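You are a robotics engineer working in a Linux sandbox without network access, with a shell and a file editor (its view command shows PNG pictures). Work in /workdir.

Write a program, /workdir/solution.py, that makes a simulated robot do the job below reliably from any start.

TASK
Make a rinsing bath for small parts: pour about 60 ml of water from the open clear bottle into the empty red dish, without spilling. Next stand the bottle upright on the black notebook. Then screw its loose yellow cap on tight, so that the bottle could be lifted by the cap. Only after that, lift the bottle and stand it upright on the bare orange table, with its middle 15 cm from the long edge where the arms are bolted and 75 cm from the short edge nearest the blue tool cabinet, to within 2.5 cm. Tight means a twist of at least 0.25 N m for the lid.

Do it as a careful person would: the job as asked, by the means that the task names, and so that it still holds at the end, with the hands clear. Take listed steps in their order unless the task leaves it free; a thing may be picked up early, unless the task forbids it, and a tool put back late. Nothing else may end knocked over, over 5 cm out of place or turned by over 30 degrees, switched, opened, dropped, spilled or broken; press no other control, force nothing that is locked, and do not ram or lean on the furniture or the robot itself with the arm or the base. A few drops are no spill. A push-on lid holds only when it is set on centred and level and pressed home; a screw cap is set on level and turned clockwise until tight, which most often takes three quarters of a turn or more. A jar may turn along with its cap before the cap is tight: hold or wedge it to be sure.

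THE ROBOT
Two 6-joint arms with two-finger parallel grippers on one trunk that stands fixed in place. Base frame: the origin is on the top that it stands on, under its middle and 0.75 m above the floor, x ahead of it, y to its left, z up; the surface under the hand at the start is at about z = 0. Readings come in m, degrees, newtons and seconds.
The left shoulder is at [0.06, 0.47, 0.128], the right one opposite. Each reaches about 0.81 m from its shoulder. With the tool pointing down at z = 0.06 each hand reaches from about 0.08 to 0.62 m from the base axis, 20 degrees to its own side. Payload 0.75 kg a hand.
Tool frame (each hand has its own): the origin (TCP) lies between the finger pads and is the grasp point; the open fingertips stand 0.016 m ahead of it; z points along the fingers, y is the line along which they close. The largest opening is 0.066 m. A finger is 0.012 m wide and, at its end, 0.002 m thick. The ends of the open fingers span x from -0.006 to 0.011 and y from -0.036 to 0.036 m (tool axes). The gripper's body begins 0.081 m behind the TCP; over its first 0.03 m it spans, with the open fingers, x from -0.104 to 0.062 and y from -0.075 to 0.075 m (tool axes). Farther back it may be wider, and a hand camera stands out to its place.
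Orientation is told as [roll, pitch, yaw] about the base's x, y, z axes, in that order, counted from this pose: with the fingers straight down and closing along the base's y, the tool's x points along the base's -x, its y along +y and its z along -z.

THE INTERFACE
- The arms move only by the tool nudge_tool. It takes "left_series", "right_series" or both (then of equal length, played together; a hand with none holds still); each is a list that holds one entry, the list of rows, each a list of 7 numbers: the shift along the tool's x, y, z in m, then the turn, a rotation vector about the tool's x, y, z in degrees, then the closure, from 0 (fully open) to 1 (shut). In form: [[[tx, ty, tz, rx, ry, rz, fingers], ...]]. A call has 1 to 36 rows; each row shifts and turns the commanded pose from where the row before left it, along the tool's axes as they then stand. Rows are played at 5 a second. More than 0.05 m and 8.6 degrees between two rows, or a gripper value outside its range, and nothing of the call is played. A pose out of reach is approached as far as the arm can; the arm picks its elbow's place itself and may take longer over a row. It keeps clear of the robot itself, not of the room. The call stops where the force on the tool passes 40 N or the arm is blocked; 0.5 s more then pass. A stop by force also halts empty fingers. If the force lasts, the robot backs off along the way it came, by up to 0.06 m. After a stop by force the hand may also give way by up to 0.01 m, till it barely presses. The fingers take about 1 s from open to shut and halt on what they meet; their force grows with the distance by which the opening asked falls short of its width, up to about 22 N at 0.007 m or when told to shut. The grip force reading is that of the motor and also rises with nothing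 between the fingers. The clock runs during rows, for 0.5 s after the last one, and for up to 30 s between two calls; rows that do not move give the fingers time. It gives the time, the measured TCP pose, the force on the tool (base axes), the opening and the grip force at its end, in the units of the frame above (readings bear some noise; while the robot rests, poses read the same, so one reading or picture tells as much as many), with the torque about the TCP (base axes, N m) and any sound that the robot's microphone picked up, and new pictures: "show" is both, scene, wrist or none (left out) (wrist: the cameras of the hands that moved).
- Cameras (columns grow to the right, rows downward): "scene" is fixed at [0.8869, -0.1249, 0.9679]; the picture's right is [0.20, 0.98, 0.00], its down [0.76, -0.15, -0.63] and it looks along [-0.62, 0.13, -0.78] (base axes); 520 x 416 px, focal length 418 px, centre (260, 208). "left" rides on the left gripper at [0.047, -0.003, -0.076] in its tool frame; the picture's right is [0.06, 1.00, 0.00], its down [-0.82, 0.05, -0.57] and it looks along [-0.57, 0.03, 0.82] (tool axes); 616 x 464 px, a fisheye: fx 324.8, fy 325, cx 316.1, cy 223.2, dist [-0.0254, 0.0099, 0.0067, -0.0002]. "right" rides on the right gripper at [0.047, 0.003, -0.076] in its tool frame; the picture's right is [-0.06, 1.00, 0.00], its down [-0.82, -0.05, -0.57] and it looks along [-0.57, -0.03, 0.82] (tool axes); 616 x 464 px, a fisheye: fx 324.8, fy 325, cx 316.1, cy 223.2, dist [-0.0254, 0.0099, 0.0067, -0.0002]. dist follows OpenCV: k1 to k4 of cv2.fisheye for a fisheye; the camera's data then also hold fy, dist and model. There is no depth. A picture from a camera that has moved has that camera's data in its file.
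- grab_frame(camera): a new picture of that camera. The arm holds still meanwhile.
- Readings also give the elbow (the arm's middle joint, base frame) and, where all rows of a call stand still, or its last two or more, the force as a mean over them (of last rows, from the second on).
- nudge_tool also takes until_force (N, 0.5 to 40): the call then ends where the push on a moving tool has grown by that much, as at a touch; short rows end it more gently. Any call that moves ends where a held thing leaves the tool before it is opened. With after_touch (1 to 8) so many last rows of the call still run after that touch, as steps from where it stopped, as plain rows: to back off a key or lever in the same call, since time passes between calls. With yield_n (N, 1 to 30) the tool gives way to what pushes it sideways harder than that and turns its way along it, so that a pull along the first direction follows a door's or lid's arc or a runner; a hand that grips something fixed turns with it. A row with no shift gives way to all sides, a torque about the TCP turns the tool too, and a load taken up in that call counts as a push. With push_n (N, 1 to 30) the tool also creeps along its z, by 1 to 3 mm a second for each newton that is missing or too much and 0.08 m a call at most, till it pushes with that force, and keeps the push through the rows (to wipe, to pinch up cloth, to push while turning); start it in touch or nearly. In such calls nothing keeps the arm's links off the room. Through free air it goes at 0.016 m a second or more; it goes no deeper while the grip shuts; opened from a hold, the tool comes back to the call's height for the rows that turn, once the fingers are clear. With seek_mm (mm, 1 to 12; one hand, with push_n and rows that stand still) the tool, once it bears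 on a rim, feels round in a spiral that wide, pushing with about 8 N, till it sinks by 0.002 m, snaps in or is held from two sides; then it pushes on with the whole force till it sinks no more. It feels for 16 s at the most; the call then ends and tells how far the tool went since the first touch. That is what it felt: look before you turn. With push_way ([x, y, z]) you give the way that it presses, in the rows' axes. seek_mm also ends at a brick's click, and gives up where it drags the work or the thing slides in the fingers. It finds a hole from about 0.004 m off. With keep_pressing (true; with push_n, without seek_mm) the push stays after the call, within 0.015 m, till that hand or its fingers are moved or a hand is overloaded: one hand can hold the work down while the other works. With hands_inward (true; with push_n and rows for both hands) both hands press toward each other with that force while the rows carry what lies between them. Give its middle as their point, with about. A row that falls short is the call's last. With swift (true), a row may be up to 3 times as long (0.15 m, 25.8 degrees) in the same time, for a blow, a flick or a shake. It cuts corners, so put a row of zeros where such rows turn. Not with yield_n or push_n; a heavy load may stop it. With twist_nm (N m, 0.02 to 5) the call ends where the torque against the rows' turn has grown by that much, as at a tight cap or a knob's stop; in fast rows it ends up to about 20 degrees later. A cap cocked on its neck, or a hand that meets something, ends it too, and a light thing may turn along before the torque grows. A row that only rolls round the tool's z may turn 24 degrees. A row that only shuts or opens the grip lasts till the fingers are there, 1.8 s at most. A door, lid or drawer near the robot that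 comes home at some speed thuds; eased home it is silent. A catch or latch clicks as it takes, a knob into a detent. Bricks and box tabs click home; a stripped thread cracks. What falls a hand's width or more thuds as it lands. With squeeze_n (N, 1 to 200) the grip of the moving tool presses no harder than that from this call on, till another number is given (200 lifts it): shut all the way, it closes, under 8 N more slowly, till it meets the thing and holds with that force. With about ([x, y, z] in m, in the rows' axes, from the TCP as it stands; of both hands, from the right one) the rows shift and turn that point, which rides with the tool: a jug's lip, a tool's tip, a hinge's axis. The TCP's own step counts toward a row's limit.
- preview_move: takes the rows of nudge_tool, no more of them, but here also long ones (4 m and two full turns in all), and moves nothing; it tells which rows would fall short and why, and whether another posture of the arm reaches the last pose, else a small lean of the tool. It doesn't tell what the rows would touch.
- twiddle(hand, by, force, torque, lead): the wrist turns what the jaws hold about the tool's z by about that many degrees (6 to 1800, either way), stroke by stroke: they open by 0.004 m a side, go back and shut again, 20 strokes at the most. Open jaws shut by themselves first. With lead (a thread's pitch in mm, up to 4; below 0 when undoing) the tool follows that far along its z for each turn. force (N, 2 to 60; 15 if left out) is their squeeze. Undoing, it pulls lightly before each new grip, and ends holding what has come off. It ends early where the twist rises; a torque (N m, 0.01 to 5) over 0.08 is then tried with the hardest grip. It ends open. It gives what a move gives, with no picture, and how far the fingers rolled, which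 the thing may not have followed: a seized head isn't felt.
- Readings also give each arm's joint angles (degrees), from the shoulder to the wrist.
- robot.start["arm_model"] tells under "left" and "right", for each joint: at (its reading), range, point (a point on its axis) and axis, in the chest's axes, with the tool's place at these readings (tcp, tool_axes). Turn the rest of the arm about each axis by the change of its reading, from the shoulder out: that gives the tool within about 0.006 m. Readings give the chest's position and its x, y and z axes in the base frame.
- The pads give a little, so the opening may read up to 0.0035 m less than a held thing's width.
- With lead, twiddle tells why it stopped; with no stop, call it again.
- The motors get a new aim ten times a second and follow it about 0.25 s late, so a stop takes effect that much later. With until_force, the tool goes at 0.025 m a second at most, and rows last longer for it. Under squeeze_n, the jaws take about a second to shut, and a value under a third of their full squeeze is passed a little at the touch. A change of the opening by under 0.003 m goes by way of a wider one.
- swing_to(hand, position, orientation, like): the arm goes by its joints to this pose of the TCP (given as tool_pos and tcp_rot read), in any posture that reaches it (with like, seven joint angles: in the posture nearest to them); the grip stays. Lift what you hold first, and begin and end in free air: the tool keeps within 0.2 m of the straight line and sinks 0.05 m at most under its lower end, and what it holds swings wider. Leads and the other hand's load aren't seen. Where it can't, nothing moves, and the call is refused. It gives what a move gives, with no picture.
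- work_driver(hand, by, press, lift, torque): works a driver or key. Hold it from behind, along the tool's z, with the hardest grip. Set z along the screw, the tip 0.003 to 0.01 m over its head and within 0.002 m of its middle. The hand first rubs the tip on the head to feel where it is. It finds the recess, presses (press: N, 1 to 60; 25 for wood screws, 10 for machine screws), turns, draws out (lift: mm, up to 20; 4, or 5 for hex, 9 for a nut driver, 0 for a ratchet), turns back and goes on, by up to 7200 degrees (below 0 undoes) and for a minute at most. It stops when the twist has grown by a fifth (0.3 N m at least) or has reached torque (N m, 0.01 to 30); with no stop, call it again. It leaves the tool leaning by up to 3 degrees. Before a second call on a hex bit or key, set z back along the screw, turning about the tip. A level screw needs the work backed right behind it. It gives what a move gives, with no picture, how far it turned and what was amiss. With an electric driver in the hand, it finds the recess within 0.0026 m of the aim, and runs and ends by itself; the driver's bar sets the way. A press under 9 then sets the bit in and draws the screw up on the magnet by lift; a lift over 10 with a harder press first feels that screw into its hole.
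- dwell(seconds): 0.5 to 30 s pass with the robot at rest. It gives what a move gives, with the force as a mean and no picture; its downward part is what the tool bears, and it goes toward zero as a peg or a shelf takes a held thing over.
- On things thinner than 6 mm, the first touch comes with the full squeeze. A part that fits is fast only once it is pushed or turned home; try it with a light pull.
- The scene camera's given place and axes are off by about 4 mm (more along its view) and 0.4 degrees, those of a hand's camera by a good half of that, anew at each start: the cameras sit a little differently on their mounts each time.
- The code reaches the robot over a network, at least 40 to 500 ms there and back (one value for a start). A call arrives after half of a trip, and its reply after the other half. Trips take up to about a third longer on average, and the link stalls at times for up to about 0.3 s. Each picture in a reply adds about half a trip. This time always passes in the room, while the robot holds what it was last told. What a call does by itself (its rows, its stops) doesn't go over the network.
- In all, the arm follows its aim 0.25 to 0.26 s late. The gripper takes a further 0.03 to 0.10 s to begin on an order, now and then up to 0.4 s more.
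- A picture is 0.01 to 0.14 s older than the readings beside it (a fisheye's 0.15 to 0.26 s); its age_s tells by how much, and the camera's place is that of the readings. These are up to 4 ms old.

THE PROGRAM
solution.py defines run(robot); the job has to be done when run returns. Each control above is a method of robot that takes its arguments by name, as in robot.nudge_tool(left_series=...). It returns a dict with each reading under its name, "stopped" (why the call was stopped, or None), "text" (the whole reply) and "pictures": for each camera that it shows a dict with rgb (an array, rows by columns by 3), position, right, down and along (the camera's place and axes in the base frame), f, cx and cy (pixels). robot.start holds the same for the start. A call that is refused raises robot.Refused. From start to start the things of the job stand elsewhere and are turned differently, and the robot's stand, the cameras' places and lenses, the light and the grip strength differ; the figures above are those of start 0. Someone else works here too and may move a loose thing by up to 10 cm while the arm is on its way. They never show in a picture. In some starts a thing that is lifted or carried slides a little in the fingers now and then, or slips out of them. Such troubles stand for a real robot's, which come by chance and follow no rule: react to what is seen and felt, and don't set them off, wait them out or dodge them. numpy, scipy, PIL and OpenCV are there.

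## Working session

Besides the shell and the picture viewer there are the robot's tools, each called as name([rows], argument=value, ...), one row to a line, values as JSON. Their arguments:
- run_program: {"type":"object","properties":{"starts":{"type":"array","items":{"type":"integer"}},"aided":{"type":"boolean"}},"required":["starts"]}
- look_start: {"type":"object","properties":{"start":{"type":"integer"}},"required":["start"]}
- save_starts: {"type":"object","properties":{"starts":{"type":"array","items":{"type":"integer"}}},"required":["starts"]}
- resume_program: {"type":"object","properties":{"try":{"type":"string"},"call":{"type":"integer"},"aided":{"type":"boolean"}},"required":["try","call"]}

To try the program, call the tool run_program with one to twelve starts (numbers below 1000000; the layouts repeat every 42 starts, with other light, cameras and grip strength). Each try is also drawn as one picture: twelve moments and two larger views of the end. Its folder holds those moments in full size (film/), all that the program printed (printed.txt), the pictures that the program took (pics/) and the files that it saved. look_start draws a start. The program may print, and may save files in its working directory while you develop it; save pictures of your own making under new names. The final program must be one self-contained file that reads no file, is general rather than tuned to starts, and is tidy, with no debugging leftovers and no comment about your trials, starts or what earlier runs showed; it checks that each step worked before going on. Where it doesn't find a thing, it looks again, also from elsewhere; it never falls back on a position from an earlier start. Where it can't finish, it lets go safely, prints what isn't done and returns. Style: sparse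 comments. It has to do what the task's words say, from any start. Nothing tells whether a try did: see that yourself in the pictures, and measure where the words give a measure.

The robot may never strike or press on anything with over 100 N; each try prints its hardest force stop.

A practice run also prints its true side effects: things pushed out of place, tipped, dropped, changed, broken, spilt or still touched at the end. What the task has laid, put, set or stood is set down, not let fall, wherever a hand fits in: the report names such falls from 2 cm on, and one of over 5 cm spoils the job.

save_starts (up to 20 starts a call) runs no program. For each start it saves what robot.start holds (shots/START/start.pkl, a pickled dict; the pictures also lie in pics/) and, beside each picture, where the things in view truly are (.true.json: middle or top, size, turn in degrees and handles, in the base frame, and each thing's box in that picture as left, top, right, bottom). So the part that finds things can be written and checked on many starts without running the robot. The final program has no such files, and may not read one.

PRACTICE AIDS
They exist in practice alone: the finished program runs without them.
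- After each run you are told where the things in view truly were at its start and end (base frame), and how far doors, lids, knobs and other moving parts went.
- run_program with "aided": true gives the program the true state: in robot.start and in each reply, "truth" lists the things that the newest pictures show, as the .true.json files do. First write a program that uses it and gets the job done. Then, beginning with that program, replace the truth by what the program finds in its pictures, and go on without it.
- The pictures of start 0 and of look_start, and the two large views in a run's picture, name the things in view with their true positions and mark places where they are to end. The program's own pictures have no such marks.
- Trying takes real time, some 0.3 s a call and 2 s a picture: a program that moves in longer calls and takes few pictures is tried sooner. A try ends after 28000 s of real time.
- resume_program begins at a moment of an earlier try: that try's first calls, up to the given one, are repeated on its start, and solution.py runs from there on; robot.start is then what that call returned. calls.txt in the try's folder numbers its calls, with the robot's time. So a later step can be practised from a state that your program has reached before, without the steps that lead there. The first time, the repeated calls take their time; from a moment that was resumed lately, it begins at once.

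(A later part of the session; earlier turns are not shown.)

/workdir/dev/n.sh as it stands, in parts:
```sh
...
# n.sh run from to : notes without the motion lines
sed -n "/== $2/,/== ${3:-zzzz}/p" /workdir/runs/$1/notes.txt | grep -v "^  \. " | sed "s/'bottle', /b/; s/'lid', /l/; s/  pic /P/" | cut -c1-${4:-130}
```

```bash
cd /workdir; sed -n '/== take cap/,/== recover/p' runs/025_start7/notes.txt | sed "s/'bottle', /b/; s/'lid', /l/; s/  pic /P/" | cut -c1-150 | awk '/pinpoint/{c++} c>=1' | grep -v "search\|^    ring" | awk 'NR<=16 || (NR>=30 && NR<=72)' | sed 's/ q \[/ q[/; s/  */ /g'
```

```text
pinpoint [ 0.0914 -0.299 -0.0002 -0.0005] [0.0002]
 . 3 r t 265.8 p [ 0.0922 -0.3 0.0334] e [-0.8 1. -0.1] [0.1 0.1 0.3] q[ 79.4 -20.8 152.2 0.5 51.9 -0.7] F [-1.0, 2.8, 6.8] Tz 0.0 w 0.066
 . 4 r t 267.2 p [ 0.0927 -0.3001 0.0182] e [-1.3 1.1 0.1] [0.1 0. 0.3] q[ 79.2 -17.7 153.7 0.5 47.3 -0.9] F [0.0, 1.9, 8.0] Tz -0.02 w 0.06
 . 4 r t 268.6 p [ 0.0915 -0.2978 0.0181] e [-0.1 -1.2 0.2] [0.1 0. 0.3] q[ 79.7 -17.2 153.4 0.5 47.2 -0.5] F [-0.8, 1.6, 7.5] Tz 0.02 w 0.06
 . 4 r t 269.9 p [ 0.0905 -0.2994 0.0185] e [ 1. 0.4 -0.1] [0. 0.1 0.4] q[ 80. -17.7 153.7 0.4 47.3 0. ] F [-0.9, 1.9, 7.5] Tz -0.08 w 0.0
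 . 4 r t 271.3 p [ 0.0914 -0.2987 0.0184] e [ 0. -0.3 -0.1] [0.1 0.1 0.4] q[ 79.8 -17.5 153.6 0.4 47.2 -0.2] F [-1.3, 2.0, 7.2] Tz -0.1 w 0.06
P49 right (b[0.448, -0.397, 0.125], 7.0, 0) (l[0.08, -0.3, 0.007], -90.0, 0)
 cap [ 0.0914 -0.2994 -0.0002] 1.0 0.82
cap in hand [-0.0004 0.0001 0.0187]
 . 1 r t 272.8 p [ 0.0926 -0.2995 0.0177] e [-1.2 0.5 0.6] [0.1 0.4 0.4] q[ 79.7 -17.5 153.7 -0. 47. -0. ] F [1.5, -0.4, 8.0] Tz 0.02 w 0.03
P50 right (b[0.448, -0.397, 0.125], 7.0, 0) (l[0.082, -0.3, 0.007], -90.0, 0)
 . 6 r t 274.7 p [ 0.09 -0.3048 0.0525] e [1.5 5.4 7.3] [ 1.7 -0.3 0.4] q[ 79.8 -24. 150. 0.6 59. -0.3] F [-1.6, 1.5, -10.3] Tz 0.03 w 0.
 . 9 r t 277.0 p [ 0.0888 -0.2991 0.2934] e [ 2.7 -0.4 6.6] [ 0.6 -0.2 -0.2] q[ 80.4 -32.1 107.3 0.6 108.7 0.2] F [-0.2, -7.3, -10.2] Tz 0.05 
P51 right (b[0.448, -0.397, 0.125], 7.0, 0) (l[0.081, -0.296, 0.283], -90.0, 1)
== seat cap
 . 22 r t 282.1 p [ 0.4573 -0.3963 0.2841] e [ 4.2 -3.8 1.9] [-0.4 -0.5 -1. ] q[ 10.3 11.6 65.3 1.1 106.8 79.1] F [-15.9, -3.7, -10.3] Tz 0.0
 . 4 r t 298.1 p [ 0.4564 -0.4003 0.2568] e [-0.4 0.7 0. ] [ 0.1 -1.1 0.6] q[ 9.9 10.6 72. 0.6 101.7 -159.9] F [18.6, 3.9, 8.0] Tz -0
 . 4 r t 299.4 p [ 0.4556 -0.3986 0.2571] e [ 0.4 -1. -0.3] [ 0.1 -1.1 0.6] q[ 10.2 10.5 72.1 0.7 101.8 -159.6] F [18.3, 4.3, 8.3] Tz -0
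 . 4 r t 300.8 p [ 0.4559 -0.4009 0.2568] e [0.1 1.2 0. ] [ 0.1 -1.1 0.6] q[ 9.9 10.5 72.2 0.6 101.7 -159.9] F [18.2, 3.8, 8.2] Tz -0.05
 . 4 r t 302.2 p [ 0.4565 -0.4006 0.2598] e [-0.4 0.9 -2.9] [ 0.1 -0.8 0.6] q[ 9.9 10.4 71.6 0.6 102. -159.9] F [15.6, 3.7, 8.2] Tz -0
P56 right (b[0.448, -0.397, 0.125], 7.0, 0) (l[0.449, -0.398, 0.244], -9.0, 2)
off [-0.08 -1.03 17.35]
 . 4 r t 303.7 p [ 0.4565 -0.3999 0.2568] e [ 0.4 -0.6 0. ] [ 0.1 -0.8 0.6] q[ 10. 10.4 72.3 0.6 101.4 -159.8] F [15.7, 3.4, 8.5] Tz -0
 . 4 r t 305.1 p [ 0.456 -0.3989 0.256 ] e [ 0.9 -1.6 0.9] [ 0.1 -0.9 0.6] q[ 10.1 10.4 72.5 0.7 101.3 -159.7] F [16.7, 3.9, 7.6] Tz -0
 . 4 r t 306.4 p [ 0.4571 -0.4012 0.2581] e [-0.2 0.6 -1.2] [ 0.1 -0.4 0.6] q[ 9.8 10.3 72.2 0.6 101.2 -160. ] F [13.2, 2.9, 7.8] Tz -0
 . 4 r t 307.8 p [ 0.4563 -0.4009 0.2555] e [0.5 0.3 1.4] [ 0.1 -0.9 0.6] q[ 9.9 10.3 72.6 0.7 101.2 -160. ] F [17.0, 3.2, 7.6] Tz -0.04
 . 4 r t 309.2 p [ 0.4568 -0.3998 0.2604] e [ 0.1 -0.8 -3.5] [ 0.1 -0.3 0.6] q[ 10. 10.2 71.8 0.6 101.6 -159.8] F [12.8, 2.3, 7.9] Tz -0
 . 4 r t 310.5 p [ 0.4571 -0.4022 0.2549] e [-0.2 1.7 1.9] [ 0.1 -0.7 0.6] q[ 9.7 10.3 72.8 0.6 100.9 -160.1] F [14.8, 2.9, 7.8] Tz -0
 . 4 r t 311.9 p [ 0.4559 -0.399 0.2564] e [ 1. -1.5 0.4] [ 0.1 -0.7 0.6] q[ 10.2 10.2 72.6 0.6 101.1 -159.7] F [15.8, 4.4, 7.2] Tz -0
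P57 right (b[0.448, -0.397, 0.125], 7.0, 0) (l[0.448, -0.397, 0.241], -10.0, 2)
off [ 0.49 0.68 13.79]
 . 4 r t 313.4 p [ 0.4573 -0.4008 0.2596] e [-0.4 0.3 -2.7] [-0. -0.2 0.6] q[ 9.9 10.2 72. 0.6 101.3 -160. ] F [11.8, 3.2, 7.8] Tz -0
 . 4 r t 314.8 p [ 0.457 -0.4 0.2555] e [-0.2 -0.5 1.4] [ 0. -0.4 0.6] q[ 10. 10.2 72.8 0.6 100.7 -159.9] F [13.3, 3.2, 8.6] Tz -0
 . 4 r t 316.2 p [ 0.4567 -0.4001 0.2565] e [ 0.1 -0.4 0.3] [ 0. -0.4 0.6] q[ 10. 10.2 72.6 0.6 100.9 -159.9] F [12.4, 3.6, 7.5] Tz -0
P58 right (b[0.448, -0.397, 0.125], 7.0, 0) (l[0.449, -0.398, 0.241], -10.0, 1)
off [-0.51 -0.28 13.79]
 . 1 r t 317.1 p [ 0.4571 -0.4013 0.2552] e [-0.2 0.7 0.2] [ 0.1 -0.4 0.6] q[ 9.8 10.2 72.9 0.6 100.6 -160. ] F [13.1, 2.6, 9.1] Tz -0
 . 1 r t 317.8 p [ 0.4573 -0.4014 0.2542] e [-0.4 0.8 -0.3] [ 0.1 -0.3 0.6] q[ 9.8 10.1 73.2 0.6 100.3 -160. ] F [14.1, 2.9, 9.7] Tz -0
 . 1 r t 318.6 p [ 0.4573 -0.4015 0.254 ] e [-0.4 1. -1.7] [ 0. -0.1 0.6] q[ 9.8 9.9 73.4 0.6 100. -160. ] F [16.6, 3.4, 12.2] Tz -
 . 1 r t 319.4 p [ 0.457 -0.4015 0.2539] e [-0.1 1. -3.1] [-0.1 0.1 0.6] q[ 9.8 9.7 73.8 0.6 99.7 -160. ] F [16.1, 3.5, 13.4] Tz -
P59 right (b[0.448, -0.397, 0.125], 7.0, 0) (l[0.449, -0.399, 0.238], -10.0, 1)
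HEIGHT [ 1.1 -1.7 11.7]
 . 4 r t 320.9 p [ 0.4536 -0.4021 0.2715] e [ 3.2 1.6 -0.7] [ 0. -0.1 0.7] q[ 9.8 9.8 70.3 0.6 103.4 -160. ] F [-13.4, -2.3, -10.4] T
 . 4 r t 322.3 p [ 0.4559 -0.4018 0.2591] e [ 0.8 1.2 -2.2] [ 0. -0. 0.6] q[ 9.8 9.7 72.8 0.6 100.8 -160. ] F [9.5, 1.8, 6.8] Tz -0.
 . 4 r t 323.7 p [ 0.4564 -0.4011 0.2598] e [ 0.3 0.5 -3. ] [-0. 0.2 0.6] q[ 9.9 9.7 72.6 0.6 100.8 -160. ] F [7.5, 1.7, 7.1] Tz -0.
 . 4 r t 325.2 p [ 0.4569 -0.4013 0.2555] e [-0.2 0.7 1.3] [-0.1 0.1 0.6] q[ 9.8 9.7 73.4 0.6 100. -160. ] F [9.4, 2.5, 8.0] Tz -0.
 . 4 r t 326.6 p [ 0.4569 -0.3995 0.2586] e [-0.2 -1. -1.7] [-0. 0.3 0.6] q[ 10.1 9.8 72.8 0.6 100.4 -159.8] F [7.3, 2.0, 7.4] Tz -0.
 . 4 r t 328.0 p [ 0.4572 -0.4007 0.2552] e [-0.5 0.1 1.6] [-0. 0.2 0.6] q[ 9.9 9.7 73.5 0.6 99.9 -159.9] F [9.0, 1.2, 8.1] Tz -0.
 . 4 r t 329.3 p [ 0.4563 -0.4006 0.2548] e [ 0.4 -0. 2. ] [ 0. -0. 0.6] q[ 9.9 9.7 73.6 0.6 100. -159.9] F [9.6, 1.7, 7.0] Tz -0.
 . 4 r t 330.7 p [ 0.4566 -0.4013 0.2587] e [ 0.1 0.7 -1.9] [-0.1 0.1 0.6] q[ 9.8 9.8 72.7 0.6 100.7 -160. ] F [8.1, 2.1, 7.1] Tz 0.0
P60 right (b[0.448, -0.397, 0.125], 7.0, 0) (l[0.449, -0.399, 0.243], -10.0, 1)
off [-0.74 -1.11 16.16]
 . 4 r t 332.2 p [ 0.4559 -0.3993 0.2555] e [ 0.8 -1.2 1.3] [0. 0.1 0.6] q[ 10.1 9.6 73.6 0.6 100. -159.7] F [9.2, 3.4, 7.8] Tz -0.01 
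 . 4 r t 333.7 p [ 0.4569 -0.4009 0.2583] e [-0.3 0.3 -1.5] [-0. 0.2 0.6] q[ 9.9 9.8 72.8 0.6 100.5 -159.9] F [7.5, 2.7, 7.5] Tz -0.
 . 4 r t 335.0 p [ 0.457 -0.4008 0.2561] e [-0.4 0.2 0.7] [-0. 0.2 0.6] q[ 9.9 9.7 73.3 0.6 100.1 -159.9] F [6.9, 2.4, 7.0] Tz 0.0
 . 4 r t 336.4 p [ 0.4566 -0.3992 0.257 ] e [-0. -1.3 -0.2] [-0.1 0.2 0.6] q[ 10.1 9.7 73.1 0.6 100.2 -159.7] F [8.5, 1.6, 6.9] Tz -0.
 . 4 r t 337.8 p [ 0.4563 -0.4014 0.2563] e [0.3 0.8 0.5] [ 0. -0. 0.6] q[ 9.8 9.7 73.3 0.6 100.3 -160. ] F [10.5, 2.8, 7.0] Tz -0.03
 . 4 r t 339.2 p [ 0.4564 -0.4007 0.2586] e [ 0.2 0.1 -1.8] [-0.1 0.1 0.6] q[ 9.9 9.8 72.8 0.6 100.6 -159.9] F [7.5, 2.1, 7.6] Tz -0.
 . 4 r t 340.6 p [ 0.457 -0.4012 0.257 ] e [-0.4 0.6 -0.1] [-0. 0.3 0.6] q[ 9.8 9.7 73.2 0.6 100.1 -160. ] F [7.3, 2.0, 6.3] Tz -0.
```

```bash
cd /workdir && ls && wc -l src/*.py && cat src/a_base.py src/b_arm.py
```

```text
dev
pics
runs
shots
solution.py
src
start0
   83 src/a_base.py
  221 src/b_arm.py
  141 src/c_view.py
  188 src/d_find.py
   49 src/e_calib.py
  550 src/f_job.py
 1232 total
"""Pour 60 ml into the dish, cap the bottle on the notebook, then stand it at its place on the table."""
import cv2
import numpy as np
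from scipy.ndimage import gaussian_filter1d
from scipy.optimize import least_squares
from scipy.spatial.transform import Rotation
import pickle  #D
np.set_printoptions(precision=4, suppress=True, linewidth=250)  #D
NOTES = []; TAG = ['']  #D
def tag(t): TAG[0] = t; note('==', t)  #D
def note(*a):  #D
    if not NOTES: NOTES.append(open('notes.txt', 'w'))  #D
    print(*a, file=NOTES[0], flush=True)  #D

UP = np.array([0.0, 0.0, 1.0])


class Failed(Exception):
    pass


# ---------------------------------------------------------------- geometry

def turn(v):
    """Rotation matrix of a rotation vector in degrees."""
    return cv2.Rodrigues(np.radians(np.asarray(v, float)))[0]


def turn_of(R):
    return Rotation.from_matrix(R).as_rotvec(degrees=True)


def Ry(a):
    return turn([0, a, 0])


def Rz(a):
    return turn([0, 0, a])


def tool_axes(heading, down, roll=0.0):
    return Rz(heading) @ Ry(90 + down) @ Rz(roll)


def way(heading):
    return Rz(heading)[:, 0]


def bearing(v):
    return np.degrees(np.arctan2(v[1], v[0]))


def wrap(a):
    return (a + 180) % 360 - 180


def norm(v):
    return np.linalg.norm(v, axis=-1)


def flat(v):
    return np.array([v[0], v[1], 0.0])


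def circle(radius, z=0.0, n=72):
    a = np.linspace(0, 2 * np.pi, n, endpoint=False)
    return np.stack([radius * np.cos(a), radius * np.sin(a), np.full(n, z)], -1)


def grid(centre, half, step):
    axes = [c + np.arange(-h, h + 1e-9, step) if h else [c] for c, h in zip(centre, half)]
    return np.stack(np.meshgrid(*axes, indexing='ij'), -1).reshape(-1, 3)


def robust_fit(residual, x, scale, rounds=5):
    x = np.array(x, float)
    for _ in range(rounds):
        r = residual(x)
        J = np.stack([(residual(x + 1e-5 * e) - r) / 1e-5 for e in np.eye(len(x))], 1)
        w = 1 / np.sqrt(1 + (r / scale) ** 2)
        x -= np.linalg.lstsq(J * w[:, None], r * w, rcond=None)[0]
    return x


# ---------------------------------------------------------------- arms

UPPER_ARM = np.array([0.0595, 0.0, 0.3])
FOREARM, HAND = 0.3, 0.1997
OPEN, FINGERTIP = 0.066, 0.016
STIFFNESS = np.array([100, 200, 400, 30, 60, 10.4])  # N m per radian
MOVING_JOINTS = [0, 1, 3, 4, 5, 6]


def camera_pose(picture):
    axes = np.array([picture['right'], picture['down'], picture['along']], float).T
    return np.array(picture['position'], float), Rotation.from_matrix(axes).as_matrix()


class Arm:
    """Moves one arm by aims in joint space, corrected for its joint offsets and its sag."""

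    def __init__(self, robot, side):
        self.robot, self.side = robot, side
        model = robot.start['arm_model'][side]
        self.shoulder = np.array(model['point'][1]) + robot.start['chest position']
        self.range = np.array(model['range'])[MOVING_JOINTS]
        self.offset, self.lift = np.zeros(6), 0.0
        self.read(robot.start)
        self.closure = 0.0
        self.closure = 0.0 if self.width > 0.063 else 1.0 if self.reply[side + '_grip_force'] > 5 else 1 - self.width / 0.066  #D
        p, R = self.forward(self.q)
        c, axes = camera_pose(robot.start['pictures'][side]) if side in robot.start['pictures'] else camera_pose(robot.grab_frame(camera=side)['pictures'][side])  #D
        #R c, axes = camera_pose(robot.start['pictures'][side])
        self.read_mount = self.mount = (R.T @ (c - p), R.T @ axes)
        self.home = self.q.copy()
        self.resync()

    def forward(self, q):
        swing = Rz(q[0])
        fore = swing @ Ry(q[1] + q[2])
        R = fore @ Rz(q[3]) @ Ry(q[4]) @ Rz(q[5])
        return self.shoulder + swing @ Ry(q[1]) @ UPPER_ARM + fore[:, 2] * FOREARM + R[:, 2] * HAND, R

    def inverse(self, p, R, near):
        wrist = p - R[:, 2] * HAND - self.shoulder
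        far, upper = norm(wrist), norm(UPPER_ARM)

        def corner(a, b):
            return np.degrees(np.arccos(np.clip((a * a + far * far - b * b) / (2 * a * far), -1, 1)))

        lean = np.degrees(np.arccos(wrist[2] / far))
        q2 = lean - corner(upper, FOREARM) - np.degrees(np.arctan2(UPPER_ARM[0], UPPER_ARM[2]))
        fore = lean + corner(FOREARM, upper)
        M = (Rz(bearing(wrist)) @ Ry(fore)).T @ R
        a, b, c = bearing(M[:, 2]), np.degrees(np.arccos(np.clip(M[2, 2], -1, 1))), bearing([-M[2, 0], M[2, 1]])
        steps = [wrap(np.array(w) - near[3:]) for w in ((a, b, c), (a + 180, -b, c + 180))]
        return np.r_[bearing(wrist), q2, fore - q2, near[3:] + min(steps, key=lambda s: np.abs(s).sum())]

    def pose(self, q):
        p, R = self.forward(q)
        return p + UP * self.lift, R

    def solve(self, p, R, near=None):
        return self.inverse(p - UP * self.lift, R, self.goal if near is None else near)

    def facing(self, p, down=90.0, roll=0.0):
        """Joint angles with the tool at p, pointing away from the shoulder and down."""
        heading = bearing(p - self.shoulder)
        return self.solve(p, tool_axes(heading, down, roll), np.array([heading, 0, 90, 0, 100, roll]))

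    def sideways(self, p, down):
        """Joint angles with the tool at p, turned to the left far enough for the wrist to stay off the shoulder."""
        radial = bearing(p - self.shoulder)
        for heading in radial + np.arange(40, 120, 5):
            if norm(flat(p - self.shoulder) - way(heading) * HAND) > 0.16:
                break
        return self.solve(p, tool_axes(heading, down), np.array([radial, 0, 130, 100, 80, -120]))

    def polar(self, radius, heading, z):
        return flat(self.shoulder) + way(heading) * radius + UP * z

    def margin(self, q):
        """Degrees left to the nearest joint limit."""
        q = q - self.offset
        return min(np.minimum(q - self.range[:, 0], self.range[:, 1] - q).min(), q[2] - 20)

    def read(self, reply):
        self.reply = reply
        R = Rotation.from_euler('xyz', reply[self.side + '_tcp_rot'], degrees=True).as_matrix() @ Ry(180)
        joints = np.array(reply[self.side + '_joint angles'])[MOVING_JOINTS]
        self.q = self.inverse(np.array(reply[self.side + '_tool_pos']), R, joints)
        self.width, self.twist = reply[self.side + '_width'], reply[self.side + '_ft_torque'][2]
        self.p, self.R = self.pose(self.q + self.offset)

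    def resync(self):
        self.sent, self.goal, self.trim = self.q.copy(), self.q + self.offset, np.zeros(6)

    @property
    def aim(self):
        return self.pose(self.goal)

    def line(self, poses, step=0.03, swing=6.0):
        q, (p0, R0), path = self.goal, self.aim, []
        for p1, R1 in poses:
            spin = turn_of(R0.T @ R1)
            n = max(1, int(np.ceil(max(norm(p1 - p0) / step, norm(spin) / swing) - 1e-6)))
            for u in np.arange(1, n + 1) / n:
                q = self.solve(p0 + (p1 - p0) * u, R0 @ turn(spin * u), q)
                path.append(q)
            p0, R0 = p1, R1
        return path

    def arc(self, *stations, step=0.03, swing=7.0):
        path = []
        for a, b in zip((self.goal,) + stations, stations):
            poses = [self.forward(a + (b - a) * u) for u in np.linspace(0, 1, 9)]
            n = 8 * max(max(norm(s[0] - r[0]) / step, norm(turn_of(r[1].T @ s[1])) / swing)
                        for r, s in zip(poses, poses[1:]))
            n = int(max(n, np.abs(b - a).max() / (1.5 * swing))) + 1
            path += [a + (b - a) * i / n for i in range(1, n + 1)]
        return path

    def play(self, path, **options):
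        """Follow a path of joint angles. False if the robot stopped on the way."""
        if min(self.margin(q) for q in path) < -1:
            note('LIMIT', [q for q in path if self.margin(q) < -1][0])  #D
            raise Failed('a pose is out of reach')
        for first in range(0, len(path), 36):
            rows, (p0, R0) = [], self.forward(self.sent)
            for q in path[first:first + 36]:
                self.goal, self.sent = q, q - self.offset + self.trim
                p1, R1 = self.forward(self.sent)
                rows.append([float(x) for x in (*(R0.T @ (p1 - p0)), *turn_of(R0.T @ R1), self.closure)])
                p0, R0 = p1, R1
            self.read(self.robot.nudge_tool(**{self.side + '_series': [rows]}, **options))
            self.say('  .', len(rows))  #D
            if self.reply['stopped']:
                self.resync()
                return False
        return True

    def follow(self, path):
        if not self.play(path):
            raise Failed('the arm was stopped on its way')

    def go(self, p, R=None, step=0.03, swing=6.0):
        self.follow(self.line([(p, self.aim[1] if R is None else R)], step, swing))

    def settle(self, tries=2, within=0.0015):
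        for _ in range(tries):
            p, R = self.aim
            if norm(p - self.p) < within and norm(turn_of(self.R.T @ R)) < 0.6:
                break
            self.trim += self.goal - self.offset - self.q
            self.play([self.goal])

    def steer(self, p, within=0.0004):
        """Bring the tool closely to p. It comes in the same way each time, so that friction holds it back alike."""
        R = self.aim[1]
        back = self.solve(p + UP * 0.012 + way(bearing(p - self.shoulder) + 90) * 0.004, R)
        goal = self.solve(p, R)
        for _ in range(7):
            self.follow([back, back, (back + goal) / 2, goal])
            if norm(flat(p - self.p)) < within and abs(p[2] - self.p[2]) < 3 * within:
                break
            self.trim += self.solve(2 * p - self.p, R) - goal

    def roll(self, angle, swing=8.0):
        return self.arc(np.r_[self.goal[:5], angle], swing=swing)

    def touch_down(self, depth, step=0.002):
        """Go down until the tool stops following. False if it met nothing."""
        heights = [self.p[2]]
        for _ in range(int(depth / step)):
            self.go(self.aim[0] - UP * step)
            heights.append(self.p[2])
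            if len(heights) > 3 and heights[-4] - heights[-1] < 1.3 * step:
                return True
        return False

    def lean(self, newtons):
        """Press down that much harder by winding up the joints' springs, which keeps the tool in its place."""
        z = self.forward(self.q)[0][2]
        levers = np.array([z - self.forward(self.q + np.degrees(1e-4) * e)[0][2] for e in np.eye(6)]) / 1e-4
        self.trim += np.degrees(levers * newtons / STIFFNESS)
        return self.play([self.goal] * 2)

    def grip(self, closure):
        self.closure = closure
        self.play([self.goal])

    def wait(self, seconds):
        self.read(self.robot.dwell(seconds=seconds))

    def picture(self):
        """A new picture and the joint angles at which it was taken."""
        reply = self.robot.grab_frame(camera=self.side)  #D
        picture = reply['pictures'][self.side]  #D
        #R picture = self.robot.grab_frame(camera=self.side)['pictures'][self.side]
        c, axes = camera_pose(picture)
        R = axes @ self.read_mount[1].T
        self.q = self.inverse(c - R @ self.read_mount[0], R, self.q)
        self.p, self.R = self.pose(self.q + self.offset)
        self.keep(picture, reply.get('truth'))  #D
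        return picture, self.q

    def camera(self, q):
        p, R = self.pose(q + self.offset)
        return p + R @ self.mount[0], R @ self.mount[1]

    def look(self):
        picture, q = self.picture()
        return View(picture, *self.camera(q), self.width)

    def keep(self, picture, truth):  #D
        with open('log.pkl', 'ab') as f: pickle.dump(dict(side=self.side, pic=picture, q=self.q, cam=self.camera(self.q), p=self.p, R=self.R, truth=truth, closure=self.closure, width=self.width, tag=TAG[0], t=self.reply['t'], offset=self.offset, lift=self.lift, mount=self.mount), f)  #D
        NOTES.append(0) if NOTES else note('start')  #D
        note('  pic', len(NOTES) - 2, self.side, *[(t['name'][-6:], t['centre'], t.get('yaw'), t.get('tilt')) for t in truth or [] if t['name'] in ('water bottle', 'lid')])  #D

    def say(self, *tag):  #D
        d = self.reply; p, R = self.aim; s = self.side  #D
        extra = [l for l in d['text'].split('\n') if not l.startswith(('left_', 'right_', 'chest', 't:', 'right joints', 'left joints', 'stops so far'))]  #D
        note(*tag, s[0], 't', d['t'], 'p', self.p, 'e', np.round((p - self.p) * 1000, 1), np.round(turn_of(R @ self.R.T), 1), 'q', self.q.round(1), 'F', d[s + '_ft_force'], 'Tz', d[s + '_ft_torque'][2], 'w', self.width, d[s + '_grip_force'], d['stopped'] or '', *extra)  #D
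```

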